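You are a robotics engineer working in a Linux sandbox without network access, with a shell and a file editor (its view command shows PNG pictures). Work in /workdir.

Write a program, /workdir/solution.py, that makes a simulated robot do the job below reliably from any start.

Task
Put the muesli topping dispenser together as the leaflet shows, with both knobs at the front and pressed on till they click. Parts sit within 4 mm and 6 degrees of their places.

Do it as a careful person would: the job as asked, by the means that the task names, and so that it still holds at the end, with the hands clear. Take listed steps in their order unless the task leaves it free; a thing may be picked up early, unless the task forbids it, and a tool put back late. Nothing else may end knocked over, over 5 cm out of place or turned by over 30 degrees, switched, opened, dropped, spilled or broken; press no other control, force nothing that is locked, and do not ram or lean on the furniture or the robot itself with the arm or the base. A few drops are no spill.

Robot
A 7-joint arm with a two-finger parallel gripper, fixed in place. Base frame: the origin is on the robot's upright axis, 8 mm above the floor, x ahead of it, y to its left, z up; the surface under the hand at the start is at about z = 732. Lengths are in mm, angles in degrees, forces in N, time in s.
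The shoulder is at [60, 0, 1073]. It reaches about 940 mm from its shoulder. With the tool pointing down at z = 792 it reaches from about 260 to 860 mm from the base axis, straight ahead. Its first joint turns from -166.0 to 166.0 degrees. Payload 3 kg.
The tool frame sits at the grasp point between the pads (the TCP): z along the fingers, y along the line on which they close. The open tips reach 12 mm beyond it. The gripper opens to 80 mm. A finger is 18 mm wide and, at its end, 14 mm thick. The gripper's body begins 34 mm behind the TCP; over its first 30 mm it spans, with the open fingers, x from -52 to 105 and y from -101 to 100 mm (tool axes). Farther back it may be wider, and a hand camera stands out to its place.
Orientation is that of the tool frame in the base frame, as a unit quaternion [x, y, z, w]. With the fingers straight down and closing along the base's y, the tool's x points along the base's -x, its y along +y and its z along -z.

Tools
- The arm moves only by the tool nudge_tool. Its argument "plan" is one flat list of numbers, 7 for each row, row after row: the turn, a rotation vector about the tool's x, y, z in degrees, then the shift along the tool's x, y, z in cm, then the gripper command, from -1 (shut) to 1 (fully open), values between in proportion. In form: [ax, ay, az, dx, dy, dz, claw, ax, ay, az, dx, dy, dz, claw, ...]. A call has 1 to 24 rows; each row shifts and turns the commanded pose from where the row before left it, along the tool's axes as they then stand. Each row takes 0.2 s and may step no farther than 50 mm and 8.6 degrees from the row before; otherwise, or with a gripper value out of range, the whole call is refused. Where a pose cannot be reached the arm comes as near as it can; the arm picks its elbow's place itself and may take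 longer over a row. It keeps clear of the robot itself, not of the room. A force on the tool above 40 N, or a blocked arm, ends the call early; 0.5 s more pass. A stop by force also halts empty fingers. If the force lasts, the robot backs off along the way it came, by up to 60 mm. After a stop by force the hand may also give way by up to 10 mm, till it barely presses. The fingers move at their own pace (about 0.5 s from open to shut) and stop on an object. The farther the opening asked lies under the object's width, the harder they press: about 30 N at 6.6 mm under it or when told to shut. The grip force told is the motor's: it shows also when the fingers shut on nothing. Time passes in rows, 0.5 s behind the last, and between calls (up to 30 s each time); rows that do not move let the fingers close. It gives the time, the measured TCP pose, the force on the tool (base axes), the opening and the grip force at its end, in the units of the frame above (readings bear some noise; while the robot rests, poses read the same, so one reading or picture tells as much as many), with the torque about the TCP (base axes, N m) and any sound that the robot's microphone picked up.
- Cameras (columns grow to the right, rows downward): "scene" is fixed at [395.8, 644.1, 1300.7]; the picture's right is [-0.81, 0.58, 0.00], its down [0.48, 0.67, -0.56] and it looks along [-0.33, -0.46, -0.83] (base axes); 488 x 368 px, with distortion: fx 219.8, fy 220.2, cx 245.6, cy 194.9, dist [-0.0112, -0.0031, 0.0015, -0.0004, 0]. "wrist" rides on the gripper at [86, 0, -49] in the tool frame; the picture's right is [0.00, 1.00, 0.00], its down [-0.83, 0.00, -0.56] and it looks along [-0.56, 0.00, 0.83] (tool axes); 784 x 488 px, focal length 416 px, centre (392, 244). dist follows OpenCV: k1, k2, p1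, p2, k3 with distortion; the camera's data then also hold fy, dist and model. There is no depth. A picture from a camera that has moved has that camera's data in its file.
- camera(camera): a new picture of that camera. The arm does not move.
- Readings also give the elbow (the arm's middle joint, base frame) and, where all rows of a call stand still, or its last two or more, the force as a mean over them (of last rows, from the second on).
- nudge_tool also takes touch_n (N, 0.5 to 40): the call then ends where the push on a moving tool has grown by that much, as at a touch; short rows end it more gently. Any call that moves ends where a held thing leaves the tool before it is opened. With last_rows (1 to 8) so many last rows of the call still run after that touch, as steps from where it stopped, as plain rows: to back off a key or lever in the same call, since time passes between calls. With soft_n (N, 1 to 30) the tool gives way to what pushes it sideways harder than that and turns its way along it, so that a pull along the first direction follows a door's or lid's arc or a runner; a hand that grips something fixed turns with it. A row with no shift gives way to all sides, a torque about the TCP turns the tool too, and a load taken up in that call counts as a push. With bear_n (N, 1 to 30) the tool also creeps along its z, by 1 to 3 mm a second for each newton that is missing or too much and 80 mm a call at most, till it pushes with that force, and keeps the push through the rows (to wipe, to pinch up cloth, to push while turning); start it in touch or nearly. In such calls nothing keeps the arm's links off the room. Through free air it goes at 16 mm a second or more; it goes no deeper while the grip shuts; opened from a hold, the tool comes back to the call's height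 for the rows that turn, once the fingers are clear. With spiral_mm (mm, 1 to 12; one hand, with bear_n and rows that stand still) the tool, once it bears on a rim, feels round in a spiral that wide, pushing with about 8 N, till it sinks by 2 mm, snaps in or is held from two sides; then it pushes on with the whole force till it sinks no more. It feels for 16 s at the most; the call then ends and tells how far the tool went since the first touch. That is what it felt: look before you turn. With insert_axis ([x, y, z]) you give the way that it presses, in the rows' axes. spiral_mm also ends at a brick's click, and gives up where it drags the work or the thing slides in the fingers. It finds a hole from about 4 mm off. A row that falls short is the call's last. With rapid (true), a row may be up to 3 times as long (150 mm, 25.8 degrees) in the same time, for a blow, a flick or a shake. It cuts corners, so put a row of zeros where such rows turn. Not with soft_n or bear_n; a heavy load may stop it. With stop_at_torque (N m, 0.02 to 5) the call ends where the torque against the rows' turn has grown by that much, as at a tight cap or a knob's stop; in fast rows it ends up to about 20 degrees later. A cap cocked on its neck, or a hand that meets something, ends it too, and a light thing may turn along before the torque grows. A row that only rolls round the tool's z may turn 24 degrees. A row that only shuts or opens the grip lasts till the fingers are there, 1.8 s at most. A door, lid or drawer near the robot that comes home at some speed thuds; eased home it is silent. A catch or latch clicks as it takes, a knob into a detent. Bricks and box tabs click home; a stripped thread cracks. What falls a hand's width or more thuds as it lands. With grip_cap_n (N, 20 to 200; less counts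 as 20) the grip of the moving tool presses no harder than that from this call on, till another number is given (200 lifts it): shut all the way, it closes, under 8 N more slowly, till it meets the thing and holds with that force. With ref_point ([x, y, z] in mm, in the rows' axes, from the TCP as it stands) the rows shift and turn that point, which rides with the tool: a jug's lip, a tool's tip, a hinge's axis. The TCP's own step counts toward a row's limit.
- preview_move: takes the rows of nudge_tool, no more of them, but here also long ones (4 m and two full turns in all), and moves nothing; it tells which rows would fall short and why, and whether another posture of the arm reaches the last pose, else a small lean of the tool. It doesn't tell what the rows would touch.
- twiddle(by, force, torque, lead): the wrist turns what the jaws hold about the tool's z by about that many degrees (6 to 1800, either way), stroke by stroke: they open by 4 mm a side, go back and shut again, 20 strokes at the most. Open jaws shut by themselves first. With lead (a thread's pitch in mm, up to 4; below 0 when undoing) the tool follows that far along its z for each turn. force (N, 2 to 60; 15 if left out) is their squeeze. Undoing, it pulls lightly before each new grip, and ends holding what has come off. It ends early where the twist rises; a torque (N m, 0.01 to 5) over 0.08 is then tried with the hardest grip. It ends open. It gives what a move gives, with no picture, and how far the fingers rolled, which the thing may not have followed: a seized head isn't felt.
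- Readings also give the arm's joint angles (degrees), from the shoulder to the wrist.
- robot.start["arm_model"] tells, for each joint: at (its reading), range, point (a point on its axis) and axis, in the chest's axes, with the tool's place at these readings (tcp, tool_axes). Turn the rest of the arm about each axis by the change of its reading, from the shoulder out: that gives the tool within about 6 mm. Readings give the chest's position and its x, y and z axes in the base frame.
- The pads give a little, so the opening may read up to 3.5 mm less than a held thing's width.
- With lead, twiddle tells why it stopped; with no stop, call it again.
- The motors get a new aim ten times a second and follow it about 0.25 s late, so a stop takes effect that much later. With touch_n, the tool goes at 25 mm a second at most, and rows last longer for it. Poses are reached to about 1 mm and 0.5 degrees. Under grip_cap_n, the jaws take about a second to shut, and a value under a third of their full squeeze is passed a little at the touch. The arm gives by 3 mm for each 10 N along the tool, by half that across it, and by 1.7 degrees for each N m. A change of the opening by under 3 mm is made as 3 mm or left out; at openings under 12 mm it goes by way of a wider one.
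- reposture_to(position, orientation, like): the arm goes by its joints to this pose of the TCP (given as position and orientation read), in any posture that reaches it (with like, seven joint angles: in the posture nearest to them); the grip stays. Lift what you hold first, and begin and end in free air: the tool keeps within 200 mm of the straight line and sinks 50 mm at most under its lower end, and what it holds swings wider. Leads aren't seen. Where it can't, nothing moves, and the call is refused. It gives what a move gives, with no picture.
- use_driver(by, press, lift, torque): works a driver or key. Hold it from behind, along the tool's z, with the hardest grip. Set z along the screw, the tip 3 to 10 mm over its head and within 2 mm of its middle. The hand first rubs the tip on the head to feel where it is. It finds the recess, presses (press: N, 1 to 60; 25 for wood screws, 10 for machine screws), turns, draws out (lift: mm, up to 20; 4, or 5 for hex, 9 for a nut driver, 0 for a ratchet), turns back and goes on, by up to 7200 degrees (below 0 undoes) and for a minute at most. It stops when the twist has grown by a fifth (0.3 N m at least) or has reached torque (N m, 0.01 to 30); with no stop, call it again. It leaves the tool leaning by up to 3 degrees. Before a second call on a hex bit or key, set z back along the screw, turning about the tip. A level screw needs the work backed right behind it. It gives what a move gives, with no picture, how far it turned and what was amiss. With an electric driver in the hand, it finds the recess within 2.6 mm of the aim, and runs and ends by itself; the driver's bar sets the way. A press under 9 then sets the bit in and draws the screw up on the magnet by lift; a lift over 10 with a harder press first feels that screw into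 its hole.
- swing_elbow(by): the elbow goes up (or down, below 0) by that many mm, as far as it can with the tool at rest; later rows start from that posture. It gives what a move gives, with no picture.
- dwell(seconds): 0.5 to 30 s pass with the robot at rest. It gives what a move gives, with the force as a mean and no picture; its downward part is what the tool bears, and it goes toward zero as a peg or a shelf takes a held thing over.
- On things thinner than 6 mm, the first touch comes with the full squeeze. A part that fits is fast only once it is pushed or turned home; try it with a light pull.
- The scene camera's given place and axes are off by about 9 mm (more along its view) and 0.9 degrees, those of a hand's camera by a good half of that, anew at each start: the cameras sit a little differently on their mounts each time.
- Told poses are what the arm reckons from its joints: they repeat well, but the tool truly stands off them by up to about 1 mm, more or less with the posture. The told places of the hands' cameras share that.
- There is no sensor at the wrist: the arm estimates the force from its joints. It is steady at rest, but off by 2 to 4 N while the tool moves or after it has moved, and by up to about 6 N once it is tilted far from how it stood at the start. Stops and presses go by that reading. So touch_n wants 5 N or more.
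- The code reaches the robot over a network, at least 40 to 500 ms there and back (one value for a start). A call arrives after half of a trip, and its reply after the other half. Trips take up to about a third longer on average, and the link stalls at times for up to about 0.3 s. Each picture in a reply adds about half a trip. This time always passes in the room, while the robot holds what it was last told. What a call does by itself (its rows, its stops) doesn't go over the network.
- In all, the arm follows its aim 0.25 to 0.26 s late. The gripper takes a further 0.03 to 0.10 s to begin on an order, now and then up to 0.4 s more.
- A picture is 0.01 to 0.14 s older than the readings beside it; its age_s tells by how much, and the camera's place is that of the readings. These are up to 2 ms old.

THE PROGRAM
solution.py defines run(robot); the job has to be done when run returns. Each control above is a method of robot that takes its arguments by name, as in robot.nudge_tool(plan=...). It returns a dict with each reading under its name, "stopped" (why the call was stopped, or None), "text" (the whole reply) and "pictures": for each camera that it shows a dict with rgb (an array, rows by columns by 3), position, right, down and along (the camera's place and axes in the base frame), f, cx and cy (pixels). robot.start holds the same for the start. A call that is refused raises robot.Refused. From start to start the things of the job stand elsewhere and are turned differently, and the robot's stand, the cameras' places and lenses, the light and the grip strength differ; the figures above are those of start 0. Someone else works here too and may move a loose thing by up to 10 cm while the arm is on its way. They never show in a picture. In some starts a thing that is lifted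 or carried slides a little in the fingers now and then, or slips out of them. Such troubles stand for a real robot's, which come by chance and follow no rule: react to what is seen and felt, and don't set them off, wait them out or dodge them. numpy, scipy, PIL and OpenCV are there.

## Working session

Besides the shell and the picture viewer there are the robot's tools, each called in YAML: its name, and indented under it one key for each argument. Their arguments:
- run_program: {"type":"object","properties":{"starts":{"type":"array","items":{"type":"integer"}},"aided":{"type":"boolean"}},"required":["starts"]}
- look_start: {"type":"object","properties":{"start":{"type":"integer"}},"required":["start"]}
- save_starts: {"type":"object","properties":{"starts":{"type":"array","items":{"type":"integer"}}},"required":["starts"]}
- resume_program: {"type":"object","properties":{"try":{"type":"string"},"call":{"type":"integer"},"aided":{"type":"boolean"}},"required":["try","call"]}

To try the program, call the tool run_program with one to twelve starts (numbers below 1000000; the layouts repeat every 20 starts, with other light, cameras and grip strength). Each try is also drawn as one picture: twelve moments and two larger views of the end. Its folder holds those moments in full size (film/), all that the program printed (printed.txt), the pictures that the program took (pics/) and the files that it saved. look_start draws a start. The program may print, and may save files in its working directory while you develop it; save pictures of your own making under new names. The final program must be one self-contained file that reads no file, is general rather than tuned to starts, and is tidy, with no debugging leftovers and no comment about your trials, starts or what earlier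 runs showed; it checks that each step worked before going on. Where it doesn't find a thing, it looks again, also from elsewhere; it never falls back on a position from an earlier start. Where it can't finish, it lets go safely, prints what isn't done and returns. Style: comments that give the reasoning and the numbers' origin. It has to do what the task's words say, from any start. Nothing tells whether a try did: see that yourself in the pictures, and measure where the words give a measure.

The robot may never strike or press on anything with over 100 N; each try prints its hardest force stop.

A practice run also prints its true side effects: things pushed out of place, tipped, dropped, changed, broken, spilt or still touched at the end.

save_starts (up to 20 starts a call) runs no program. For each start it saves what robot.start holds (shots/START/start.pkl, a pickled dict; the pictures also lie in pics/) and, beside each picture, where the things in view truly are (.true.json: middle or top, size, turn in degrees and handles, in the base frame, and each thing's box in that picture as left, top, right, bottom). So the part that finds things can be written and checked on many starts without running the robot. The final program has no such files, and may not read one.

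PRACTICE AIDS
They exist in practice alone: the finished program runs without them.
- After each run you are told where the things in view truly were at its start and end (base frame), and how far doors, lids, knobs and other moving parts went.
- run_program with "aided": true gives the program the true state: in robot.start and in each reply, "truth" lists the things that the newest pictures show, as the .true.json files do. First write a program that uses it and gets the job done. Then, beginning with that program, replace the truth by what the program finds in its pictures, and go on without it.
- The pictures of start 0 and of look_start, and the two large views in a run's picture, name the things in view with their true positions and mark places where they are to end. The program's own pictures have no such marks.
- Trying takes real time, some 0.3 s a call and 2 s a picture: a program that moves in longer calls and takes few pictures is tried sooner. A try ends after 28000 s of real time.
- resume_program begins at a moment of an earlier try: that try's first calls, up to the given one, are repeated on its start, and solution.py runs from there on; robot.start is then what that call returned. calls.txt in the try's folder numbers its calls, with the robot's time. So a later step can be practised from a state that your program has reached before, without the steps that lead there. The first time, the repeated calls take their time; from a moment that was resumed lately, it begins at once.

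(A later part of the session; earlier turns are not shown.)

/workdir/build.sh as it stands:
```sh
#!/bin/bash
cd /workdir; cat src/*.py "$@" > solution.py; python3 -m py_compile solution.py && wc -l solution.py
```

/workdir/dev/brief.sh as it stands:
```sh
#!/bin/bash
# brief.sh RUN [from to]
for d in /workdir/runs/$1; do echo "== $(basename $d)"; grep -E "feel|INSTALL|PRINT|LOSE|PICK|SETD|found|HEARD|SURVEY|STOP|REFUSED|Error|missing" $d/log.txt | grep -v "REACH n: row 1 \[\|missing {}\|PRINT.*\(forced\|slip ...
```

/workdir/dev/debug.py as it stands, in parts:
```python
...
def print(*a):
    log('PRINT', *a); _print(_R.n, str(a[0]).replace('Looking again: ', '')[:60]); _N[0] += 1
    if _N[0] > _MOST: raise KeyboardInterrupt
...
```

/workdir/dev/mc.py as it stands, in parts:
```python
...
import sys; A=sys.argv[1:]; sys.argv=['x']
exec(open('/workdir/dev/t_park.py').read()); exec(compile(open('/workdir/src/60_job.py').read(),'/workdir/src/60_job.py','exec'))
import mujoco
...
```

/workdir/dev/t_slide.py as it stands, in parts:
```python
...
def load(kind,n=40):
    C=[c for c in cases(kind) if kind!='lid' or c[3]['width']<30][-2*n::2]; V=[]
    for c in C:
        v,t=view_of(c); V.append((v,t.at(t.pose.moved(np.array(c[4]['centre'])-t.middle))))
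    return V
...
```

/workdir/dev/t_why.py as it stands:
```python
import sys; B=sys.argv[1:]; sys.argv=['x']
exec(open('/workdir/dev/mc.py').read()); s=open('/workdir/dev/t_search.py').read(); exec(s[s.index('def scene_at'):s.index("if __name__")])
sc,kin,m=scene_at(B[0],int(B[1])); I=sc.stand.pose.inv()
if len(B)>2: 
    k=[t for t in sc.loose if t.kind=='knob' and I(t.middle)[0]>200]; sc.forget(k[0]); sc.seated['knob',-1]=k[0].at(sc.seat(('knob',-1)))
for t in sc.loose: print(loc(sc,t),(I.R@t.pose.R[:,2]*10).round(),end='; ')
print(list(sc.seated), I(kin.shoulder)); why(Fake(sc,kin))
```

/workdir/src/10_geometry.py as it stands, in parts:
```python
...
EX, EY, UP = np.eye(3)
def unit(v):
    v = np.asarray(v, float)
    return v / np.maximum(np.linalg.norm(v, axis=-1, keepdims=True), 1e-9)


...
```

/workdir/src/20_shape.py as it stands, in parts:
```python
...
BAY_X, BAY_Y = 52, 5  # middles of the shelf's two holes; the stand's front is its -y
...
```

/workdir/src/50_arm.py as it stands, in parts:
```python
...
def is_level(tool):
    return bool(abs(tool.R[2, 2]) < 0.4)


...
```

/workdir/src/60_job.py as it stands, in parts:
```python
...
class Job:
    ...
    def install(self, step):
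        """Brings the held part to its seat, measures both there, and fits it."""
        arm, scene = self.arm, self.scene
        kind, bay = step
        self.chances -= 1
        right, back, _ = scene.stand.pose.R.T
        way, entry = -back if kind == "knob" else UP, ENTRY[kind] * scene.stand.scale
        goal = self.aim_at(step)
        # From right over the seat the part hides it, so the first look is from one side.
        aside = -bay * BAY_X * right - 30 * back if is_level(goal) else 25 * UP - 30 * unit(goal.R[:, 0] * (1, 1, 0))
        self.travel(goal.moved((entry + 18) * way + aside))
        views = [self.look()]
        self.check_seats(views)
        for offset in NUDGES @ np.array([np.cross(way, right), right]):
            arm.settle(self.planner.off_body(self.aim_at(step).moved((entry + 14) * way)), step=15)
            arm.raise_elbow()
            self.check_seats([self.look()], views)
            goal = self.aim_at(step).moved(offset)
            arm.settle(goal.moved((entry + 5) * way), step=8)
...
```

run_program:
  starts: [0,4,6,9,12,14]
  aided: true

```text
start 0: the program ran to its end; ended at 976 s after 544 calls; force stops 0; side effects: none; picture: runs/044_start0/film.png
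truly, at the start (base frame, mm): cream chute middle [41.0, 653.0, 771.0], turned -144.0 degrees; green paddle wheel middle [545.0, 323.0, 781.0], turned -34.0 degrees; clear hopper middle [78.0, 760.0, 791.0], turned -39.0 degrees; hopper lid middle [594.0, 401.0, 751.0], turned -34.0 degrees; cream chute middle [118.0, 593.0, 771.0], turned -165.0 degrees; green paddle wheel middle [628.0, 268.0, 781.0], turned -34.0 degrees; clear hopper middle [137.0, 696.0, 791.0], turned 63.0 degrees; hopper lid middle [681.0, 343.0, 751.0], turned -34.0 degrees; black knob middle [492.0, 248.0, 747.0], turned 146.0 degrees; black knob middle [579.0, 190.0, 747.0], turned 146.0 degrees; dispenser stand middle [345.0, 494.0, 770.0], turned -36.0 degrees
truly, at the end (base frame, mm): cream chute middle [309.0, 530.0, 821.0], turned -38.0 degrees; green paddle wheel middle [303.0, 523.0, 829.0], turned 142.0 degrees; clear hopper middle [308.0, 531.0, 902.0], turned -37.0 degrees; hopper lid middle [308.0, 530.0, 963.0], turned 53.0 degrees; cream chute middle [388.0, 470.0, 821.0], turned 143.0 degrees; green paddle wheel middle [383.0, 464.0, 829.0], turned 143.0 degrees; clear hopper middle [388.0, 470.0, 902.0], turned 53.0 degrees; hopper lid middle [388.0, 469.0, 963.0], turned -37.0 degrees; black knob middle [281.0, 495.0, 829.0], turned -38.0 degrees; black knob middle [361.0, 435.0, 829.0], turned -37.0 degrees; dispenser stand middle [346.0, 496.0, 770.0], turned -37.0 degrees
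55 forced drop.
56 the chute has slipped out.
224 something has been moved.
252 forced drop.
253 the knob has slipped out.
385 forced drop.
386 the hopper has slipped out.
464 forced drop.
465 the lid has slipped out.
544 The dispenser is assembled and both knobs have clicked.

start 4: the program ran to its end; ended at 934 s after 519 calls; force stops 0; side effects: none; picture: runs/044_start4/film.png
truly, at the start (base frame, mm): cream chute middle [155.0, 622.0, 778.0], turned -37.0 degrees; green paddle wheel middle [634.0, 276.0, 788.0], turned -38.0 degrees; clear hopper middle [207.0, 672.0, 798.0], turned 131.0 degrees; hopper lid middle [690.0, 355.0, 757.0], turned -38.0 degrees; cream chute middle [253.0, 587.0, 778.0], turned 128.0 degrees; green paddle wheel middle [715.0, 213.0, 788.0], turned -38.0 degrees; clear hopper middle [326.0, 647.0, 798.0], turned -37.0 degrees; hopper lid middle [778.0, 286.0, 757.0], turned -38.0 degrees; black knob middle [571.0, 203.0, 753.0], turned 142.0 degrees; black knob middle [659.0, 134.0, 753.0], turned 142.0 degrees; wheel rest middle [675.0, 244.0, 750.0], turned -38.0 degrees; wheel tray middle [675.0, 244.0, 744.0], turned -38.0 degrees
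truly, at the end (base frame, mm): cream chute middle [508.0, 422.0, 829.0], turned -42.0 degrees; green paddle wheel middle [504.0, 418.0, 836.0], turned 137.0 degrees; clear hopper middle [509.0, 423.0, 911.0], turned -132.0 degrees; hopper lid middle [433.0, 492.0, 974.0], turned 48.0 degrees; cream chute middle [433.0, 492.0, 829.0], turned 137.0 degrees; green paddle wheel middle [429.0, 487.0, 836.0], turned 138.0 degrees; clear hopper middle [433.0, 491.0, 911.0], turned -42.0 degrees; hopper lid middle [508.0, 423.0, 974.0], turned -42.0 degrees; black knob middle [479.0, 391.0, 836.0], turned -43.0 degrees; black knob middle [405.0, 460.0, 836.0], turned -42.0 degrees; dispenser stand middle [468.0, 453.0, 777.0], turned -42.0 degrees; chute tray middle [241.0, 635.0, 744.0], turned -37.0 degrees
82 forced drop.
83 the hopper has slipped out.
137 forced drop.
138 the wheel has slipped out.
231 forced drop.
232 the knob has slipped out.
432 forced drop.
433 the lid has slipped out.
519 The dispenser is assembled and both knobs have clicked.

start 6: the program ran to its end; ended at 1013 s after 577 calls; force stops 0; side effects: md chute1 was dropped, not set down; md lid1 was dropped, not set down; md hopper0 was dropped, not set down; picture: runs/044_start6/film.png
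truly, at the start (base frame, mm): cream chute middle [344.0, 456.0, 790.0], turned 33.0 degrees; green paddle wheel middle [685.0, 24.0, 801.0], turned -59.0 degrees; clear hopper middle [412.0, 559.0, 812.0], turned 141.0 degrees; hopper lid middle [770.0, 69.0, 768.0], turned -59.0 degrees; cream chute middle [383.0, 402.0, 790.0], turned -64.0 degrees; green paddle wheel middle [742.0, -69.0, 801.0], turned -59.0 degrees; clear hopper middle [464.0, 495.0, 812.0], turned 39.0 degrees; hopper lid middle [821.0, -15.0, 768.0], turned -59.0 degrees; black knob middle [606.0, -30.0, 763.0], turned 121.0 degrees; black knob middle [656.0, -114.0, 763.0], turned 121.0 degrees; chute tray middle [414.0, 477.0, 754.0], turned -64.0 degrees
truly, at the end (base frame, mm): cream chute middle [550.0, 289.0, 845.0], turned -59.0 degrees; green paddle wheel middle [542.0, 283.0, 853.0], turned 121.0 degrees; clear hopper middle [551.0, 289.0, 933.0], turned 31.0 degrees; hopper lid middle [551.0, 288.0, 1001.0], turned 31.0 degrees; cream chute middle [607.0, 194.0, 845.0], turned -59.0 degrees; green paddle wheel middle [601.0, 190.0, 853.0], turned 121.0 degrees; clear hopper middle [608.0, 194.0, 933.0], turned 30.0 degrees; hopper lid middle [608.0, 195.0, 1001.0], turned -59.0 degrees; black knob middle [509.0, 263.0, 853.0], turned -59.0 degrees; black knob middle [568.0, 170.0, 853.0], turned -59.0 degrees; dispenser stand middle [574.0, 238.0, 789.0], turned -59.0 degrees; chute tray middle [414.0, 477.0, 754.0], turned -64.0 degrees
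55 forced drop.
56 the chute has slipped out.
131 stopped in row 4: the held thing left the tool; the commande
132 the wheel has slipped out.
233 forced drop.
234 the knob has slipped out.
378 forced drop.
379 the hopper has slipped out.
497 forced drop.
498 the lid has slipped out.
577 The dispenser is assembled and both knobs have clicked.

start 9: the program ran to its end; ended at 961 s after 544 calls; force stops 0; side effects: none; picture: runs/044_start9/film.png
truly, at the start (base frame, mm): cream chute middle [142.0, 546.0, 783.0], turned -40.0 degrees; green paddle wheel middle [642.0, 244.0, 793.0], turned -44.0 degrees; clear hopper middle [188.0, 624.0, 804.0], turned -104.0 degrees; hopper lid middle [711.0, 319.0, 762.0], turned -44.0 degrees; cream chute middle [221.0, 497.0, 783.0], turned -25.0 degrees; green paddle wheel middle [716.0, 172.0, 793.0], turned -44.0 degrees; clear hopper middle [287.0, 564.0, 804.0], turned 104.0 degrees; hopper lid middle [789.0, 244.0, 762.0], turned -44.0 degrees; black knob middle [569.0, 172.0, 758.0], turned 136.0 degrees; black knob middle [647.0, 96.0, 758.0], turned 136.0 degrees; chute tray middle [230.0, 558.0, 749.0], turned -40.0 degrees
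truly, at the end (base frame, mm): cream chute middle [503.0, 389.0, 834.0], turned -38.0 degrees; green paddle wheel middle [418.0, 447.0, 842.0], turned 142.0 degrees; clear hopper middle [421.0, 452.0, 918.0], turned -128.0 degrees; hopper lid middle [420.0, 451.0, 981.0], turned 142.0 degrees; cream chute middle [422.0, 452.0, 834.0], turned -38.0 degrees; green paddle wheel middle [499.0, 382.0, 842.0], turned 142.0 degrees; clear hopper middle [504.0, 389.0, 918.0], turned 142.0 degrees; hopper lid middle [504.0, 389.0, 981.0], turned -38.0 degrees; black knob middle [396.0, 417.0, 842.0], turned -38.0 degrees; black knob middle [476.0, 352.0, 842.0], turned -38.0 degrees; dispenser stand middle [459.0, 417.0, 782.0], turned -38.0 degrees; chute tray middle [230.0, 558.0, 749.0], turned -40.0 degrees
55 forced drop.
56 the chute has slipped out.
140 forced drop.
141 the wheel has slipped out.
340 forced drop.
341 the hopper has slipped out.
419 forced drop.
420 the lid has slipped out.
453 stopped in row 4: the held thing left the tool; the commande
454 the lid has slipped out.
544 The dispenser is assembled and both knobs have clicked.

start 12: the program ran to its end; ended at 1674 s after 684 calls; force stops 0; side effects: none; picture: runs/044_start12/film.png
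truly, at the start (base frame, mm): cream chute middle [216.0, 529.0, 775.0], turned 23.0 degrees; green paddle wheel middle [627.0, 138.0, 786.0], turned -51.0 degrees; clear hopper middle [272.0, 593.0, 797.0], turned -118.0 degrees; hopper lid middle [698.0, 191.0, 753.0], turned -51.0 degrees; cream chute middle [293.0, 479.0, 775.0], turned -25.0 degrees; green paddle wheel middle [698.0, 52.0, 786.0], turned -51.0 degrees; clear hopper middle [347.0, 534.0, 797.0], turned -47.0 degrees; hopper lid middle [763.0, 112.0, 753.0], turned -51.0 degrees; black knob middle [562.0, 78.0, 748.0], turned 129.0 degrees; black knob middle [626.0, 0.0, 748.0], turned 129.0 degrees; dispenser stand middle [475.0, 336.0, 774.0], turned -50.0 degrees
truly, at the end (base frame, mm): cream chute middle [514.0, 297.0, 831.0], turned -50.0 degrees; green paddle wheel middle [436.0, 376.0, 839.0], turned 131.0 degrees; clear hopper middle [514.0, 296.0, 920.0], turned -140.0 degrees; hopper lid middle [698.0, 191.0, 753.0], turned -51.0 degrees; cream chute middle [443.0, 383.0, 831.0], turned -50.0 degrees; green paddle wheel middle [508.0, 292.0, 839.0], turned 130.0 degrees; clear hopper middle [538.0, 600.0, 763.0], turned 44.0 degrees; hopper lid middle [763.0, 112.0, 753.0], turned -51.0 degrees; black knob middle [406.0, 350.0, 839.0], turned -49.0 degrees; black knob middle [478.0, 266.0, 839.0], turned -50.0 degrees; wheel rest middle [662.0, 95.0, 745.0], turned -51.0 degrees; wheel tray middle [662.0, 95.0, 739.0], turned -51.0 degrees; dispenser stand middle [475.0, 337.0, 774.0], turned -50.0 degrees
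55 forced drop.
56 the chute has slipped out.
212 forced drop.
213 the knob has slipped out.
352 forced drop.
353 the hopper has slipped out.
684 Not fitted: the left hopper, the left lid, the right lid.

start 14: the program ran to its end; ended at 2230 s after 938 calls; force stops 0; side effects: none; picture: runs/044_start14/film.png
truly, at the start (base frame, mm): cream chute middle [66.0, 691.0, 784.0], turned 83.0 degrees; green paddle wheel middle [542.0, 340.0, 794.0], turned -42.0 degrees; clear hopper middle [132.0, 767.0, 805.0], turned -73.0 degrees; hopper lid middle [606.0, 415.0, 763.0], turned -42.0 degrees; cream chute middle [139.0, 638.0, 784.0], turned -27.0 degrees; green paddle wheel middle [508.0, 296.0, 788.0], turned 42.0 degrees; clear hopper middle [218.0, 709.0, 805.0], turned 71.0 degrees; hopper lid middle [688.0, 341.0, 763.0], turned -42.0 degrees; black knob middle [474.0, 269.0, 759.0], turned 138.0 degrees; black knob middle [556.0, 194.0, 759.0], turned 138.0 degrees
truly, at the end (base frame, mm): cream chute middle [435.0, 469.0, 836.0], turned 139.0 degrees; green paddle wheel middle [430.0, 463.0, 844.0], turned 139.0 degrees; clear hopper middle [435.0, 469.0, 921.0], turned -131.0 degrees; hopper lid middle [598.0, 543.0, 760.0], turned 137.0 degrees; cream chute middle [356.0, 538.0, 836.0], turned 139.0 degrees; clear hopper middle [355.0, 538.0, 921.0], turned 139.0 degrees; hopper lid middle [355.0, 539.0, 985.0], turned -41.0 degrees; black knob middle [326.0, 504.0, 844.0], turned -41.0 degrees; black knob middle [405.0, 435.0, 844.0], turned -41.0 degrees; wheel rest middle [581.0, 305.0, 756.0], turned -42.0 degrees; wheel tray middle [581.0, 305.0, 750.0], turned -42.0 degrees; dispenser stand middle [392.0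, 499.0, 783.0], turned -41.0 degrees
57 forced drop.
58 the chute has slipped out.
112 something has been moved.
283 forced drop.
284 the knob has slipped out.
409 forced drop.
410 the hopper has slipped out.
529 forced drop.
530 the lid has slipped out.
762 there is no way to take the lid.
938 Not fitted: the right lid.
```

```bash
cd /workdir && dev/brief.sh 044_start12 340 480 | head -30; dev/brief.sh 044_start14 520 800;  python3 dev/t_why.py 044_start14 $(python3 -c "
import json; print([x['n'] for x in json.load(open('/workdir/runs/044_start14/meta.json')) if x['n']<=762][-1])")
```

```text
== 044_start12
 [0.23] I350 thud
352 STOP FORCED hopper [  8.6  44.5 286.8]
367   missing {'hopper': 1} bare 208
379   missing {'hopper': 1} bare 208
391   missing {'hopper': 1} bare 208
407   missing {'hopper': 1} bare 208
420   missing {'hopper': 1} bare 208
433   missing {'hopper': 1} bare 208
445   missing {'hopper': 1} bare 208
457   missing {'hopper': 1} bare 208
471   missing {'hopper': 1} bare 208
== 044_start14
 [0.32] I527 thud
529 STOP FORCED lid [ 54.5  66.5 304.4]
552   missing {'lid': 1} bare 648
572   missing {'lid': 1} bare 648
586   missing {'lid': 1} bare 648
600   missing {'lid': 1} bare 648
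614   missing {'lid': 1} bare 648
631   missing {'lid': 1} bare 648
651   missing {'lid': 1} bare 648
663   missing {'lid': 1} bare 648
675   missing {'lid': 1} bare 648
687   missing {'lid': 1} bare 648
700   missing {'lid': 1} bare 648 | 700 lid 0.0 [1.36] I712 [0.51]
750   missing {'lid': 1} bare 648
762   found loose lid@[127.2 151.   28.5] t139 y-132 0.61/234 err [-11.8 -13.6  14. ]
762 LOSE lid@[127.2 151.   28.5] t139 y-132 err [-11.8 -13.6  14. ]
762 PRINT Looking again: there is no way to take the lid.
783   missing {'lid': 1} bare 648
rest[270. -22.  11.] t0 y138 [ 0.  0. 10.]; [('chute', 1), ('chute', -1), ('wheel', -1), ('wheel', 1), ('knob', -1), ('knob', 1), ('hopper', 1), ('hopper', -1), ('lid', -1)] [  77. -594.  327.]
```

```bash
cd /workdir && for d in runs/04[0-4]*; do [ -f $d/log.txt ] && awk '/FORCED/{k=$4; sub(/L/,"",k); s=$0; w=1} w&&/found/&&index($0,k){sub(/.*FORCED /,"",s); match($0,/@\[[^]]*\] t[0-9]+/); print s, substr($0,RSTART,RLENGTH); w=0}' $d/log.txt; done | sed 's/\.[0-9]*//g; s/  */ /g' | sort | paste - - -
```

```text
chute [ 27 46 213] @[ -9 24 110] t0	chute [ 27 46 213] @[-14 24 111] t0	chute [-104 -3 207] @[-132 -12 32] t0
chute [-112 5 211] @[-150 -7 34] t0	chute [-133 -0 211] @[-125 11 29] t68	chute [-145 -19 232] @[-170 -32 41] t0
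chute [-146 -18 233] @[-173 -32 40] t0	chute [-176 -55 229] @[-211 -55 42] t0	chute [-177 -50 211] @[-225 -0 38] t0
chute [-18 24 222] @[-60 14 113] t0	chute [-181 -39 227] @[-233 -38 41] t0	chute [-220 -27 213] @[-211 -5 38] t0
chute [-220 -72 165] @[-218 -74 37] t0	chute [-40 27 218 ] @[-34 27 113] t0	chute [-57 -4 226] @[-160 -50 37] t90
chute [-66 7 216] @[-128 -36 27] t90	chute [-93 -13 209] @[-213 -31 30] t90	chute [-93 -13 211] @[-128 9 30] t61
hopper [-171 64 281] @[-178 81 39] t83	hopper [-185 39 253] @[-242 -53 30] t90	hopper [-198 57 267] @[-347 96 35] t88
hopper [-217 48 257] @[-250 40 58 ] t0	hopper [-225 11 235] @[-214 10 60] t0	hopper [-233 -39 243] @[-234 7 58] t0
hopper [-380 -102 130] @[-380 -107 60 ] t1	hopper [-98 44 277] @[-204 86 36] t86	hopper [-98 44 277] @[-215 -34 33] t90
knob [ 247 -105 172] @[ 247 -109 14] t2	knob [ 252 -100 138] @[252 -99 16] t2	knob [ 253 -133 194] @[ 253 -132 15] t2
knob [215 -73 169] @[217 -72 13] t2	knob [247 -90 213] @[245 -98 15] t0	knob [248 -96 195] @[ 244 -102 15] t3
knob [249 -84 219] @[234 -95 14] t0	knob [249 -85 219] @[257 -90 14] t1	knob [250 -83 220] @[249 -91 13] t1
knobL [ 22 -104 108] @[ 79 -64 42 ] t104	knobL [ 44 -102 115] @[ 58 -14 22] t179	lid [ 22 41 315] @[ 54 4 249] t0
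lid [ 54 66 304] @[127 151 28] t139	lid [ 68 61 296] @[244 141 28] t64	lid [ 78 56 286] @[140 66 21 ] t18
lid [142 81 301] @[131 90 14] t1	lid [147 82 293] @[155 63 14] t1	lid [180 89 297] @[223 90 19] t1
lid [184 70 299] @[227 63 19 ] t1	lid [227 68 139] @[227 69 19 ] t0	lid [258 72 247] @[258 74 17] t0
lid [342 82 290] @[342 84 20] t1	wheel [228 -25 227] @[228 -26 49] t0	wheel [247 -51 208] @[273 40 21] t90
wheel [248 -70 215] @[ 260 -108 20] t91	wheel [250 -24 202 ] @[250 -26 50] t0	wheel [254 -64 215] @[280 -83 19] t92
wheel [281 -80 210] @[308 -78 42] t0	wheel [330 -77 198] @[329 -78 41] t0	wheel [345 -66 199] @[407 -34 17] t90
```

```bash
cd /workdir && cat > /tmp/e.py <<'EOF'
import sys; sys.path.insert(0,'/workdir/dev'); from ed import *
sub('60','''        aside = -bay * BAY_X * right - 30 * back if is_level(goal) else 25 * UP - 30 * unit(goal.R[:, 0] * (1, 1, 0))
''','''        side = np.sign((arm.aim.p - goal.p) @ right)
        aside = -bay * BAY_X * right - 30 * back if is_level(goal) else 35 * side * right + 25 * UP
''')
EOF
python3 /tmp/e.py; ./build.sh dev/debug.py
```

```text
1975 solution.py
```

run_program:
  starts: [100,101,102,103,104,105,106,107,108,109]

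```text
start 100: the program ran to its end; ended at 1166 s after 540 calls; force stops 0; side effects: none; picture: runs/045_start100/film.png
truly, at the start (base frame, mm): cream chute middle [41.0, 653.0, 771.0], turned -144.0 degrees; green paddle wheel middle [545.0, 323.0, 781.0], turned -34.0 degrees; clear hopper middle [78.0, 760.0, 791.0], turned -39.0 degrees; hopper lid middle [594.0, 401.0, 751.0], turned -34.0 degrees; cream chute middle [118.0, 593.0, 771.0], turned -165.0 degrees; green paddle wheel middle [628.0, 268.0, 781.0], turned -34.0 degrees; clear hopper middle [137.0, 696.0, 791.0], turned 63.0 degrees; hopper lid middle [681.0, 343.0, 751.0], turned -34.0 degrees; black knob middle [492.0, 248.0, 747.0], turned 146.0 degrees; black knob middle [579.0, 190.0, 747.0], turned 146.0 degrees; dispenser stand middle [345.0, 494.0, 770.0], turned -36.0 degrees; wheel rest middle [586.0, 295.0, 744.0], turned -34.0 degrees; wheel tray middle [586.0, 295.0, 738.0], turned -34.0 degrees
truly, at the end (base frame, mm): cream chute middle [308.0, 528.0, 821.0], turned -36.0 degrees; green paddle wheel middle [302.0, 521.0, 829.0], turned 144.0 degrees; clear hopper middle [389.0, 470.0, 902.0], turned -36.0 degrees; hopper lid middle [308.0, 528.0, 963.0], turned -36.0 degrees; cream chute middle [389.0, 470.0, 821.0], turned 144.0 degrees; green paddle wheel middle [384.0, 463.0, 829.0], turned 143.0 degrees; clear hopper middle [308.0, 528.0, 902.0], turned 54.0 degrees; hopper lid middle [388.0, 470.0, 963.0], turned -36.0 degrees; black knob middle [362.0, 434.0, 829.0], turned -37.0 degrees; black knob middle [281.0, 492.0, 829.0], turned -36.0 degrees; dispenser stand middle [346.0, 495.0, 770.0], turned -36.0 degrees
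197 the knob can't be fitted as it is held.
352 stopped in row 6: the held thing left the tool; the commande
353 the hopper has slipped out.
440 the hopper doesn't go in.
540 The dispenser is assembled and both knobs have clicked.

start 101: the program ran to its end; ended at 728 s after 426 calls; force stops 0; side effects: none; picture: runs/045_start101/film.png
truly, at the start (base frame, mm): cream chute middle [111.0, 594.0, 777.0], turned 23.0 degrees; green paddle wheel middle [522.0, 142.0, 781.0], turned -23.0 degrees; clear hopper middle [174.0, 660.0, 799.0], turned -41.0 degrees; hopper lid middle [591.0, 282.0, 755.0], turned -45.0 degrees; cream chute middle [164.0, 505.0, 777.0], turned 138.0 degrees; green paddle wheel middle [605.0, 141.0, 788.0], turned -45.0 degrees; clear hopper middle [219.0, 568.0, 799.0], turned -147.0 degrees; hopper lid middle [668.0, 205.0, 755.0], turned -45.0 degrees; black knob middle [464.0, 156.0, 751.0], turned 135.0 degrees; black knob middle [541.0, 78.0, 751.0], turned 135.0 degrees; chute tray middle [182.0, 578.0, 741.0], turned -41.0 degrees; dispenser stand middle [392.0, 390.0, 777.0], turned -47.0 degrees
truly, at the end (base frame, mm): cream chute middle [359.0, 434.0, 832.0], turned -47.0 degrees; green paddle wheel middle [353.0, 429.0, 840.0], turned 133.0 degrees; clear hopper middle [358.0, 434.0, 920.0], turned -47.0 degrees; hopper lid middle [358.0, 434.0, 987.0], turned 44.0 degrees; cream chute middle [433.0, 354.0, 832.0], turned 133.0 degrees; green paddle wheel middle [428.0, 348.0, 840.0], turned 133.0 degrees; clear hopper middle [432.0, 354.0, 920.0], turned -137.0 degrees; hopper lid middle [433.0, 355.0, 987.0], turned -47.0 degrees; black knob middle [325.0, 402.0, 840.0], turned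 -47.0 degrees; black knob middle [399.0, 322.0, 840.0], turned -47.0 degrees; dispenser stand middle [392.0, 390.0, 777.0], turned -47.0 degrees; chute tray middle [182.0, 578.0, 741.0], turned -41.0 degrees
90 something has been moved.
426 The dispenser is assembled and both knobs have clicked.

start 102: the program ran to its end; ended at 1015 s after 503 calls; force stops 0; side effects: none; picture: runs/045_start102/film.png
truly, at the start (base frame, mm): cream chute middle [77.0, 725.0, 785.0], turned -86.0 degrees; green paddle wheel middle [624.0, 379.0, 796.0], turned -45.0 degrees; clear hopper middle [159.0, 775.0, 806.0], turned -56.0 degrees; hopper lid middle [687.0, 446.0, 765.0], turned -45.0 degrees; cream chute middle [187.0, 660.0, 785.0], turned 157.0 degrees; green paddle wheel middle [696.0, 307.0, 796.0], turned -45.0 degrees; clear hopper middle [248.0, 737.0, 806.0], turned -33.0 degrees; hopper lid middle [763.0, 371.0, 765.0], turned -45.0 degrees; black knob middle [557.0, 315.0, 761.0], turned 135.0 degrees; black knob middle [633.0, 239.0, 761.0], turned 135.0 degrees; wheel rest middle [660.0, 343.0, 758.0], turned -45.0 degrees; wheel tray middle [660.0, 343.0, 752.0], turned -45.0 degrees; dispenser stand middle [412.0, 549.0, 784.0], turned -35.0 degrees
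truly, at the end (base frame, mm): cream chute middle [374.0, 584.0, 836.0], turned -35.0 degrees; green paddle wheel middle [369.0, 576.0, 844.0], turned 145.0 degrees; clear hopper middle [375.0, 584.0, 919.0], turned 54.0 degrees; hopper lid middle [375.0, 584.0, 982.0], turned -36.0 degrees; cream chute middle [457.0, 525.0, 836.0], turned 145.0 degrees; green paddle wheel middle [453.0, 518.0, 844.0], turned 145.0 degrees; clear hopper middle [457.0, 525.0, 919.0], turned -35.0 degrees; hopper lid middle [458.0, 525.0, 982.0], turned -35.0 degrees; black knob middle [348.0, 546.0, 844.0], turned -35.0 degrees; black knob middle [432.0, 488.0, 844.0], turned -35.0 degrees; dispenser stand middle [413.0, 550.0, 784.0], turned -35.0 degrees
329 stopped in row 1: the held thing left the tool; the commande
330 the hopper has slipped out.
356 stopped in row 3: the held thing left the tool; the commande
357 the hopper has slipped out.
503 The dispenser is assembled and both knobs have clicked.

start 103: the program ran to its end; ended at 822 s after 422 calls; force stops 0; side effects: none; picture: runs/045_start103/film.png
truly, at the start (base frame, mm): cream chute middle [308.0, 558.0, 778.0], turned 137.0 degrees; green paddle wheel middle [632.0, 130.0, 782.0], turned -50.0 degrees; clear hopper middle [386.0, 615.0, 797.0], turned -129.0 degrees; hopper lid middle [754.0, 204.0, 758.0], turned -54.0 degrees; cream chute middle [374.0, 496.0, 778.0], turned -147.0 degrees; green paddle wheel middle [745.0, 67.0, 788.0], turned -54.0 degrees; clear hopper middle [417.0, 547.0, 797.0], turned -48.0 degrees; hopper lid middle [821.0, 114.0, 758.0], turned -54.0 degrees; black knob middle [611.0, 99.0, 754.0], turned 126.0 degrees; black knob middle [678.0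, 9.0, 754.0], turned 126.0 degrees; dispenser stand middle [537.0, 350.0, 777.0], turned -50.0 degrees; wheel rest middle [716.0, 106.0, 752.0], turned -54.0 degrees; wheel tray middle [716.0, 106.0, 746.0], turned -54.0 degrees; chute tray middle [334.0, 555.0, 746.0], turned -48.0 degrees
truly, at the end (base frame, mm): cream chute middle [512.0, 394.0, 826.0], turned 129.0 degrees; green paddle wheel middle [506.0, 388.0, 833.0], turned 129.0 degrees; clear hopper middle [512.0, 394.0, 904.0], turned -141.0 degrees; hopper lid middle [513.0, 394.0, 964.0], turned 39.0 degrees; cream chute middle [573.0, 318.0, 826.0], turned 129.0 degrees; green paddle wheel middle [567.0, 313.0, 833.0], turned 128.0 degrees; clear hopper middle [572.0, 318.0, 904.0], turned -141.0 degrees; hopper lid middle [572.0, 318.0, 964.0], turned -51.0 degrees; black knob middle [479.0, 366.0, 833.0], turned -51.0 degrees; black knob middle [540.0, 291.0, 833.0], turned -52.0 degrees; dispenser stand middle [539.0, 353.0, 777.0], turned -51.0 degrees; chute tray middle [334.0, 555.0, 746.0], turned -48.0 degrees
52 something has been moved.
422 The dispenser is assembled and both knobs have clicked.

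start 104: the program ran to its end; ended at 755 s after 429 calls; force stops 0; side effects: none; picture: runs/045_start104/film.png
truly, at the start (base frame, mm): cream chute middle [155.0, 622.0, 778.0], turned -37.0 degrees; green paddle wheel middle [634.0, 276.0, 788.0], turned -38.0 degrees; clear hopper middle [207.0, 672.0, 798.0], turned 131.0 degrees; hopper lid middle [690.0, 355.0, 757.0], turned -38.0 degrees; cream chute middle [253.0, 586.0, 778.0], turned 128.0 degrees; green paddle wheel middle [715.0, 213.0, 788.0], turned -38.0 degrees; clear hopper middle [326.0, 647.0, 798.0], turned -37.0 degrees; hopper lid middle [778.0, 286.0, 757.0], turned -38.0 degrees; black knob middle [571.0, 202.0, 753.0], turned 142.0 degrees; black knob middle [659.0, 134.0, 753.0], turned 142.0 degrees; dispenser stand middle [467.0, 452.0, 777.0], turned -43.0 degrees; chute tray middle [241.0, 635.0, 744.0], turned -37.0 degrees; wheel rest middle [675.0, 244.0, 750.0], turned -38.0 degrees; wheel tray middle [675.0, 244.0, 744.0], turned -38.0 degrees
truly, at the end (base frame, mm): cream chute middle [508.0, 422.0, 829.0], turned -43.0 degrees; green paddle wheel middle [429.0, 487.0, 836.0], turned 137.0 degrees; clear hopper middle [434.0, 493.0, 911.0], turned 137.0 degrees; hopper lid middle [433.0, 493.0, 974.0], turned 47.0 degrees; cream chute middle [434.0, 493.0, 829.0], turned 137.0 degrees; green paddle wheel middle [502.0, 416.0, 836.0], turned 137.0 degrees; clear hopper middle [508.0, 422.0, 911.0], turned -43.0 degrees; hopper lid middle [509.0, 422.0, 974.0], turned -43.0 degrees; black knob middle [403.0, 460.0, 836.0], turned -43.0 degrees; black knob middle [477.0, 389.0, 836.0], turned -43.0 degrees; dispenser stand middle [467.0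, 454.0, 777.0], turned -43.0 degrees; chute tray middle [241.0, 635.0, 744.0], turned -37.0 degrees
429 The dispenser is assembled and both knobs have clicked.

start 105: the program ran to its end; ended at 754 s after 385 calls; force stops 0; side effects: none; picture: runs/045_start105/film.png
truly, at the start (base frame, mm): cream chute middle [172.0, 493.0, 774.0], turned 91.0 degrees; green paddle wheel middle [637.0, 179.0, 785.0], turned -39.0 degrees; clear hopper middle [238.0, 645.0, 795.0], turned -59.0 degrees; hopper lid middle [696.0, 260.0, 754.0], turned -39.0 degrees; cream chute middle [242.0, 454.0, 774.0], turned -41.0 degrees; green paddle wheel middle [716.0, 116.0, 785.0], turned -39.0 degrees; clear hopper middle [325.0, 549.0, 795.0], turned -41.0 degrees; hopper lid middle [781.0, 191.0, 754.0], turned -39.0 degrees; black knob middle [571.0, 104.0, 750.0], turned 141.0 degrees; black knob middle [656.0, 36.0, 750.0], turned 141.0 degrees; chute tray middle [238.0, 541.0, 741.0], turned -41.0 degrees
truly, at the end (base frame, mm): cream chute middle [436.0, 397.0, 825.0], turned 139.0 degrees; green paddle wheel middle [430.0, 390.0, 833.0], turned 139.0 degrees; clear hopper middle [436.0, 397.0, 907.0], turned -41.0 degrees; hopper lid middle [435.0, 397.0, 969.0], turned -41.0 degrees; cream chute middle [512.0, 329.0, 825.0], turned -41.0 degrees; green paddle wheel middle [506.0, 322.0, 833.0], turned 139.0 degrees; clear hopper middle [513.0, 330.0, 907.0], turned -41.0 degrees; hopper lid middle [512.0, 329.0, 969.0], turned -41.0 degrees; black knob middle [407.0, 363.0, 833.0], turned -41.0 degrees; black knob middle [482.0, 295.0, 833.0], turned -41.0 degrees; dispenser stand middle [471.0, 359.0, 774.0], turned -41.0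 degrees; chute tray middle [238.0, 541.0, 741.0], turned -41.0 degrees
385 The dispenser is assembled and both knobs have clicked.

start 106: the program did not end by itself; ended at 43 s after 30 calls; force stops 0; side effects: none; picture: runs/045_start106/film.png
truly, at the start (base frame, mm): cream chute middle [344.0, 456.0, 790.0], turned 33.0 degrees; green paddle wheel middle [685.0, 24.0, 801.0], turned -59.0 degrees; clear hopper middle [412.0, 559.0, 812.0], turned 141.0 degrees; hopper lid middle [770.0, 69.0, 768.0], turned -59.0 degrees; cream chute middle [383.0, 402.0, 790.0], turned -64.0 degrees; green paddle wheel middle [742.0, -69.0, 801.0], turned -59.0 degrees; clear hopper middle [464.0, 495.0, 812.0], turned 39.0 degrees; hopper lid middle [821.0, -15.0, 768.0], turned -59.0 degrees; black knob middle [606.0, -30.0, 763.0], turned 121.0 degrees; black knob middle [656.0, -114.0, 763.0], turned 121.0 degrees
truly, at the end (base frame, mm): cream chute middle [344.0, 456.0, 790.0], turned 33.0 degrees; green paddle wheel middle [685.0, 24.0, 801.0], turned -59.0 degrees; clear hopper middle [412.0, 559.0, 812.0], turned 141.0 degrees; hopper lid middle [770.0, 69.0, 768.0], turned -59.0 degrees; cream chute middle [383.0, 402.0, 790.0], turned -64.0 degrees; green paddle wheel middle [742.0, -69.0, 801.0], turned -59.0 degrees; clear hopper middle [464.0, 495.0, 812.0], turned 39.0 degrees; hopper lid middle [821.0, -15.0, 768.0], turned -59.0 degrees; black knob middle [606.0, -30.0, 763.0], turned 121.0 degrees; black knob middle [656.0, -114.0, 763.0], turned 121.0 degrees; wheel rest middle [713.0, -22.0, 760.0], turned -59.0 degrees; wheel tray middle [713.0, -22.0, 754.0], turned -59.0 degrees; dispenser stand middle [574.0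, 238.0, 789.0], turned -59.0 degrees

start 107: the program ran to its end; ended at 776 s after 360 calls; force stops 0; side effects: none; picture: runs/045_start107/film.png
truly, at the start (base frame, mm): cream chute middle [230.0, 633.0, 773.0], turned -53.0 degrees; green paddle wheel middle [617.0, 187.0, 784.0], turned -60.0 degrees; clear hopper middle [329.0, 691.0, 796.0], turned 79.0 degrees; hopper lid middle [708.0, 233.0, 751.0], turned -60.0 degrees; cream chute middle [296.0, 545.0, 773.0], turned -53.0 degrees; green paddle wheel middle [585.0, 113.0, 778.0], turned -79.0 degrees; clear hopper middle [369.0, 592.0, 796.0], turned -85.0 degrees; hopper lid middle [757.0, 146.0, 751.0], turned -60.0 degrees; black knob middle [531.0, 133.0, 747.0], turned 120.0 degrees; black knob middle [580.0, 46.0, 747.0], turned 120.0 degrees; dispenser stand middle [508.0, 381.0, 773.0], turned -57.0 degrees; chute tray middle [314.0, 628.0, 737.0], turned -53.0 degrees
truly, at the end (base frame, mm): cream chute middle [483.0, 430.0, 829.0], turned -57.0 degrees; green paddle wheel middle [535.0, 333.0, 837.0], turned 123.0 degrees; clear hopper middle [329.0, 691.0, 796.0], turned 79.0 degrees; hopper lid middle [708.0, 233.0, 751.0], turned -60.0 degrees; cream chute middle [542.0, 339.0, 829.0], turned -57.0 degrees; green paddle wheel middle [476.0, 425.0, 837.0], turned 123.0 degrees; clear hopper middle [420.0, 518.0, 770.0], turned -147.0 degrees; hopper lid middle [757.0, 146.0, 751.0], turned -60.0 degrees; black knob middle [443.0, 403.0, 837.0], turned -57.0 degrees; black knob middle [502.0, 312.0, 837.0], turned -57.0 degrees; chute tray middle [314.0, 628.0, 737.0], turned -53.0 degrees; dispenser stand middle [508.0, 381.0, 773.0], turned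 -57.0 degrees; topping dispenser leaflet middle [766.0, 638.0, 859.0], turned -43.0 degrees
56 stopped in row 4: the held thing left the tool; the commande
57 the chute has slipped out.
255 something has been moved.
280 stopped in row 4: the held thing left the tool; the commande
281 the knob has slipped out.
359 stopped in row 4: the held thing left the tool; the commande
360 the hopper has slipped out.
CUT

start 108: the program did not end by itself; ended at 53 s after 30 calls; force stops 0; side effects: none; picture: runs/045_start108/film.png
truly, at the start (base frame, mm): cream chute middle [296.0, 667.0, 788.0], turned -72.0 degrees; green paddle wheel middle [653.0, 259.0, 798.0], turned -50.0 degrees; clear hopper middle [335.0, 748.0, 809.0], turned -142.0 degrees; hopper lid middle [721.0, 317.0, 766.0], turned -50.0 degrees; cream chute middle [360.0, 600.0, 788.0], turned -57.0 degrees; green paddle wheel middle [722.0, 177.0, 798.0], turned -50.0 degrees; clear hopper middle [409.0, 672.0, 809.0], turned -110.0 degrees; hopper lid middle [790.0, 235.0, 766.0], turned -50.0 degrees; black knob middle [585.0, 201.0, 762.0], turned 130.0 degrees; black knob middle [654.0, 119.0, 762.0], turned 130.0 degrees; dispenser stand middle [541.0, 450.0, 787.0], turned -55.0 degrees; chute tray middle [375.0, 680.0, 752.0], turned -57.0 degrees
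truly, at the end (base frame, mm): cream chute middle [296.0, 667.0, 788.0], turned -72.0 degrees; green paddle wheel middle [653.0, 259.0, 798.0], turned -50.0 degrees; clear hopper middle [335.0, 748.0, 809.0], turned -142.0 degrees; hopper lid middle [721.0, 317.0, 766.0], turned -50.0 degrees; cream chute middle [360.0, 600.0, 788.0], turned -57.0 degrees; green paddle wheel middle [722.0, 177.0, 798.0], turned -50.0 degrees; clear hopper middle [409.0, 672.0, 809.0], turned -110.0 degrees; hopper lid middle [790.0, 235.0, 766.0], turned -50.0 degrees; black knob middle [585.0, 201.0, 762.0], turned 130.0 degrees; black knob middle [654.0, 119.0, 762.0], turned 130.0 degrees; wheel rest middle [687.0, 218.0, 759.0], turned -50.0 degrees; wheel tray middle [687.0, 218.0, 752.0], turned -50.0 degrees; dispenser stand middle [541.0, 450.0, 787.0], turned -55.0 degrees

start 109: the program did not end by itself; ended at 39 s after 30 calls; force stops 0; side effects: none; picture: runs/045_start109/film.png
truly, at the start (base frame, mm): cream chute middle [142.0, 546.0, 783.0], turned -40.0 degrees; green paddle wheel middle [642.0, 244.0, 793.0], turned -44.0 degrees; clear hopper middle [188.0, 624.0, 804.0], turned -104.0 degrees; hopper lid middle [711.0, 319.0, 762.0], turned -44.0 degrees; cream chute middle [221.0, 497.0, 783.0], turned -25.0 degrees; green paddle wheel middle [716.0, 172.0, 793.0], turned -44.0 degrees; clear hopper middle [287.0, 564.0, 804.0], turned 104.0 degrees; hopper lid middle [789.0, 244.0, 762.0], turned -44.0 degrees; black knob middle [569.0, 172.0, 758.0], turned 136.0 degrees; black knob middle [647.0, 96.0, 758.0], turned 136.0 degrees; dispenser stand middle [458.0, 416.0, 782.0], turned -38.0 degrees; wheel rest middle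 [679.0, 208.0, 755.0], turned -44.0 degrees; wheel tray middle [679.0, 208.0, 749.0], turned -44.0 degrees
truly, at the end (base frame, mm): cream chute middle [142.0, 546.0, 783.0], turned -40.0 degrees; green paddle wheel middle [642.0, 244.0, 793.0], turned -44.0 degrees; clear hopper middle [188.0, 624.0, 804.0], turned -104.0 degrees; hopper lid middle [711.0, 319.0, 762.0], turned -44.0 degrees; cream chute middle [221.0, 497.0, 783.0], turned -25.0 degrees; green paddle wheel middle [716.0, 172.0, 793.0], turned -44.0 degrees; clear hopper middle [287.0, 564.0, 804.0], turned 104.0 degrees; hopper lid middle [789.0, 244.0, 762.0], turned -44.0 degrees; black knob middle [569.0, 172.0, 758.0], turned 136.0 degrees; black knob middle [647.0, 96.0, 758.0], turned 136.0 degrees; wheel rest middle [679.0, 208.0, 755.0], turned -44.0 degrees; wheel tray middle [679.0, 208.0, 749.0], turned -44.0 degrees; dispenser stand middle [458.0, 416.0, 782.0], turned -38.0 degrees
```

```bash
cd /workdir; for s in 106 108 109; do echo == $s; cat runs/045_start$s/printed.txt | tail -5; tail -2 runs/045_start$s/log.txt; done; dmesg 2>/dev/null | tail -8 | cut -c1-250; free -m; cat /sys/fs/cgroup/memory.events 2>/dev/null; ls -l --time-style=full-iso runs/045_start10*/pics/004_wrist.png | cut -c30-
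```

```text
== 106
 18 SURVEY [300.   0.   0.]
 30     follow False chute@[54.9  5.3 97.2] t0 y-59 0.07/226 moved 0.0 err 
== 108
 30     follow False chute@[54.   5.2 95.6] t0 y-55 0.08/294 moved 0.0 err 
 30     follow False chute@[-54.    5.2  95.6] t0 y-55 0.04/72 moved 0.0 err 
== 109
 18 SURVEY [300.   0.   0.]
 30     follow False chute@[51.5  5.  91.1] t0 y-37 0.07/262 moved 0.0 err 
               total        used        free      shared  buff/cache   available
Mem:            3984         339        3516          13         353        3645
Swap:              0           0           0
08 1970-01-01 00:00:00.000000000 +0000 runs/045_start102/pics/004_wrist.png
30 1970-01-01 00:00:00.000000000 +0000 runs/045_start103/pics/004_wrist.png
46 1970-01-01 00:00:00.000000000 +0000 runs/045_start104/pics/004_wrist.png
01 1970-01-01 00:00:00.000000000 +0000 runs/045_start109/pics/004_wrist.png
```

```bash
cd /workdir && awk '($1>=176 && $1<=225) || ($1>=395 && $1<=470)' runs/045_start100/log.txt | grep -v "green\|missing\|follow True stand\|follow True knob\|  press" | cut -c1-150 | head -90
```

```text
180   feel short -0.05 [ 0.1  0.2 -0.1] F [-0.3  0.8  0.4]
181   closed 27.70 of 28.90
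181   forearm 81 planned 82 [ 0.8  0.  -0.7 -0.1  0.9  0.1 -0.7]
182 INSTALL ('knob', -1)
189   reposture [-64.7  57.2  77.8 147.3 136.6  39.4 -29.9]
189   level way 1
193     held knob [-1.7 -0.1 -0.4] [-0.  -3.1  0. ] 0.63/39 w 27.40 err 
193     follow True chute@[50.4  4.9 88.4] t0 y-36 0.79/161 moved 0.4 err 
193     follow True chute@[-48.9   4.3  88.9] t0 y-37 0.76/160 moved 1.4 err 
197     held knob [-1.7 -0.1 -0.5] [-0.  -3.5  0. ] 0.62/38 w 27.40 err 
197     follow True chute@[50.5  4.9 88. ] t0 y-36 0.78/141 moved 0.7 err 
197     follow True chute@[-48.9   4.2  88.8] t0 y-37 0.83/138 moved 1.4 err 
197 PRINT Looking again: the knob can't be fitted as it is held.
198 SETDOWN
200     held knob [-2.4 -0.1  0.1] [-0.  -2.8  0. ] 0.62/38 w 27.40 err 
200   level way 1
207   reposture [ 30.7   4.2   1.7 132.5   0.1  43.4 -21.3]
212     held knob [-2.  -0.1  0. ] [-0.1 -1.8  0. ] 0.67/38 w 27.40 err 
214   feel short 3.69 [-0.3  1.1  3.7] F [ 0.2 -1.   7. ]
217 SURVEY [-362.2  -70.9   13.8]
398     follow True hopper@[-332.7  -71.    29.6] t90 y-74 0.81/81 moved 1.2 err 
401     follow True hopper@[-332.8  -70.9   30.4] t90 y-74 0.82/79 moved 0.7 err 
402   feel short -0.84 [-0.   0.  -0.8] F [ 0.  -0.5  0.4]
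403   closed 53.80 of 53.95
403   forearm 112 planned 117 [-43.1  -0.2  50.2  -3.  -35.6  25.4  12.2]
404 INSTALL ('hopper', -1)
409     held hopper [ 2.2 -0.1 -0.1] [  0.1 -20.9   0. ] 0.47/69 w 53.60 err 
413     held hopper [ 2.  -0.2  1.3] [  0.1 -23.6   0.1] 0.36/92 w 53.60 err 
413     follow True chute@[49.5  5.2 88.1] t0 y-37 0.72/74 moved 0.9 err 
413     follow True chute@[-49.8   4.6  87.5] t0 y-37 0.84/67 moved 1.2 err 
413     follow True hopper@[ 50.1   5.6 168.5] t0 y-36 0.77/84 moved 1.0 err 
415 STOP nudge_tool stopped in row 4: the force on the tool changed by as much as was asked; the commanded pose now lies on the row's line, as far alo
415   feel short 8.44 [-0.9  0.9  8.4] F [-0.7  0.4  0.8]
419     held hopper [ 2.5 -0.1  1.4] [  0.2 -24.    0.1] 0.34/93 w 53.60 err 
419     follow True chute@[49.3  5.1 88.1] t0 y-37 0.70/80 moved 1.0 err 
419     follow True chute@[-50.6   4.2  88.2] t0 y-36 0.83/69 moved 0.9 err 
419     follow True hopper@[ 49.5   5.  168.6] t0 y-37 0.87/96 moved 0.5 err 
421 STOP nudge_tool stopped in row 5: the force on the tool changed by as much as was asked; the commanded pose now lies on the row's line, as far alo
421   feel short 7.77 [-0.6  0.4  7.8] F [ 1.1 -1.6  0.3]
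425     held hopper [ 2.6 -0.1  1.4] [  0.2 -24.1   0.2] 0.37/93 w 53.60 err 
425     follow True chute@[49.4  5.  88.2] t0 y-37 0.68/80 moved 0.8 err 
425     follow True chute@[-50.5   4.3  88.3] t0 y-36 0.82/68 moved 0.8 err 
425     follow True hopper@[ 49.6   4.9 168.8] t0 y-37 0.86/96 moved 0.3 err 
427 STOP nudge_tool stopped in row 5: the force on the tool changed by as much as was asked; the commanded pose now lies on the row's line, as far alo
427   feel short 7.69 [-0.3  0.7  7.7] F [ 1.  -0.6  0.8]
431     held hopper [2.6 0.  1.4] [  0.3 -24.1   0.3] 0.36/94 w 53.60 err 
431     follow True chute@[49.3  5.1 88.1] t0 y-37 0.71/80 moved 1.0 err 
431     follow True chute@[-50.7   4.4  88.2] t0 y-36 0.80/71 moved 0.8 err 
431     follow True hopper@[ 49.4   4.9 168.8] t0 y-37 0.88/97 moved 0.3 err 
433 STOP nudge_tool stopped in row 4: the force on the tool changed by as much as was asked; the commanded pose now lies on the row's line, as far alo
433   feel short 7.80 [-0.7  0.3  7.8] F [-1.1 -0.3  0.9]
437     held hopper [1.6 0.1 2.1] [  0.4 -23.4   0.3] 0.37/94 w 53.60 err 
437     follow True chute@[49.4  5.2 88.1] t0 y-37 0.71/80 moved 0.9 err 
437     follow True chute@[-50.5   4.5  88.3] t0 y-36 0.81/69 moved 0.7 err 
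437     follow True hopper@[ 49.6   5.1 168.6] t0 y-37 0.87/97 moved 0.4 err 
439 STOP nudge_tool stopped in row 3: the force on the tool changed by as much as was asked; the commanded pose now lies on the row's line, as far alo
439   feel short 12.52 [-0.6  0.4 12.5] F [-0.8  0.1 -0.6]
440 PRINT Looking again: the hopper doesn't go in.
441 SURVEY [-51.9   5.4 215. ]
445     held hopper [-5.6 -0.   5.7] [  0.4 -18.5   0.4] 0.38/70 w 53.60 err 
449     held hopper [-5.1 -0.   5.1] [  0.4 -18.9   0.4] 0.44/69 w 53.60 err 
453     held hopper [-11.9  -0.3   8.5] [  0.4 -11.6   0.5] 0.43/63 w 53.60 err 
457     held hopper [-18.2  -0.4  16.9] [ 0.2 -6.2  0.6] 0.69/59 w 53.60 err 
461     held hopper [-20.1  -0.2  18.1] [ 0.4 -3.5  0.5] 0.67/59 w 53.60 err 
461     follow True chute@[48.5  5.6 89.7] t3 y-36 0.73/60 moved 2.1 err 
461     follow True hopper@[ 49.7   5.7 169.2] t0 y-37 0.71/236 moved 1.5 err 
461 INSTALL ('hopper', -1)
466     held hopper [-25.5  -0.2  14.7] [0.2 0.1 0.7] 0.78/55 w 53.60 err 
466     follow True chute@[-50.2   6.6  87.8] t0 y-36 0.76/72 moved 2.0 err 
466     follow True hopper@[ 49.5   6.5 168.9] t0 y-37 0.78/131 moved 1.9 err 
469     held hopper [-25.8  -0.3  15. ] [0.1 0.7 0.7] 0.81/55 w 53.60 err 
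469     follow True chute@[49.7  6.8 87.9] t0 y-36 0.62/57 moved 2.1 err 
469     follow True chute@[-50.6   5.8  87.6] t0 y-36 0.72/60 moved 1.5 err 
469     follow True hopper@[ 49.3   6.6 169. ] t0 y-37 0.74/77 moved 0.4 err 
```

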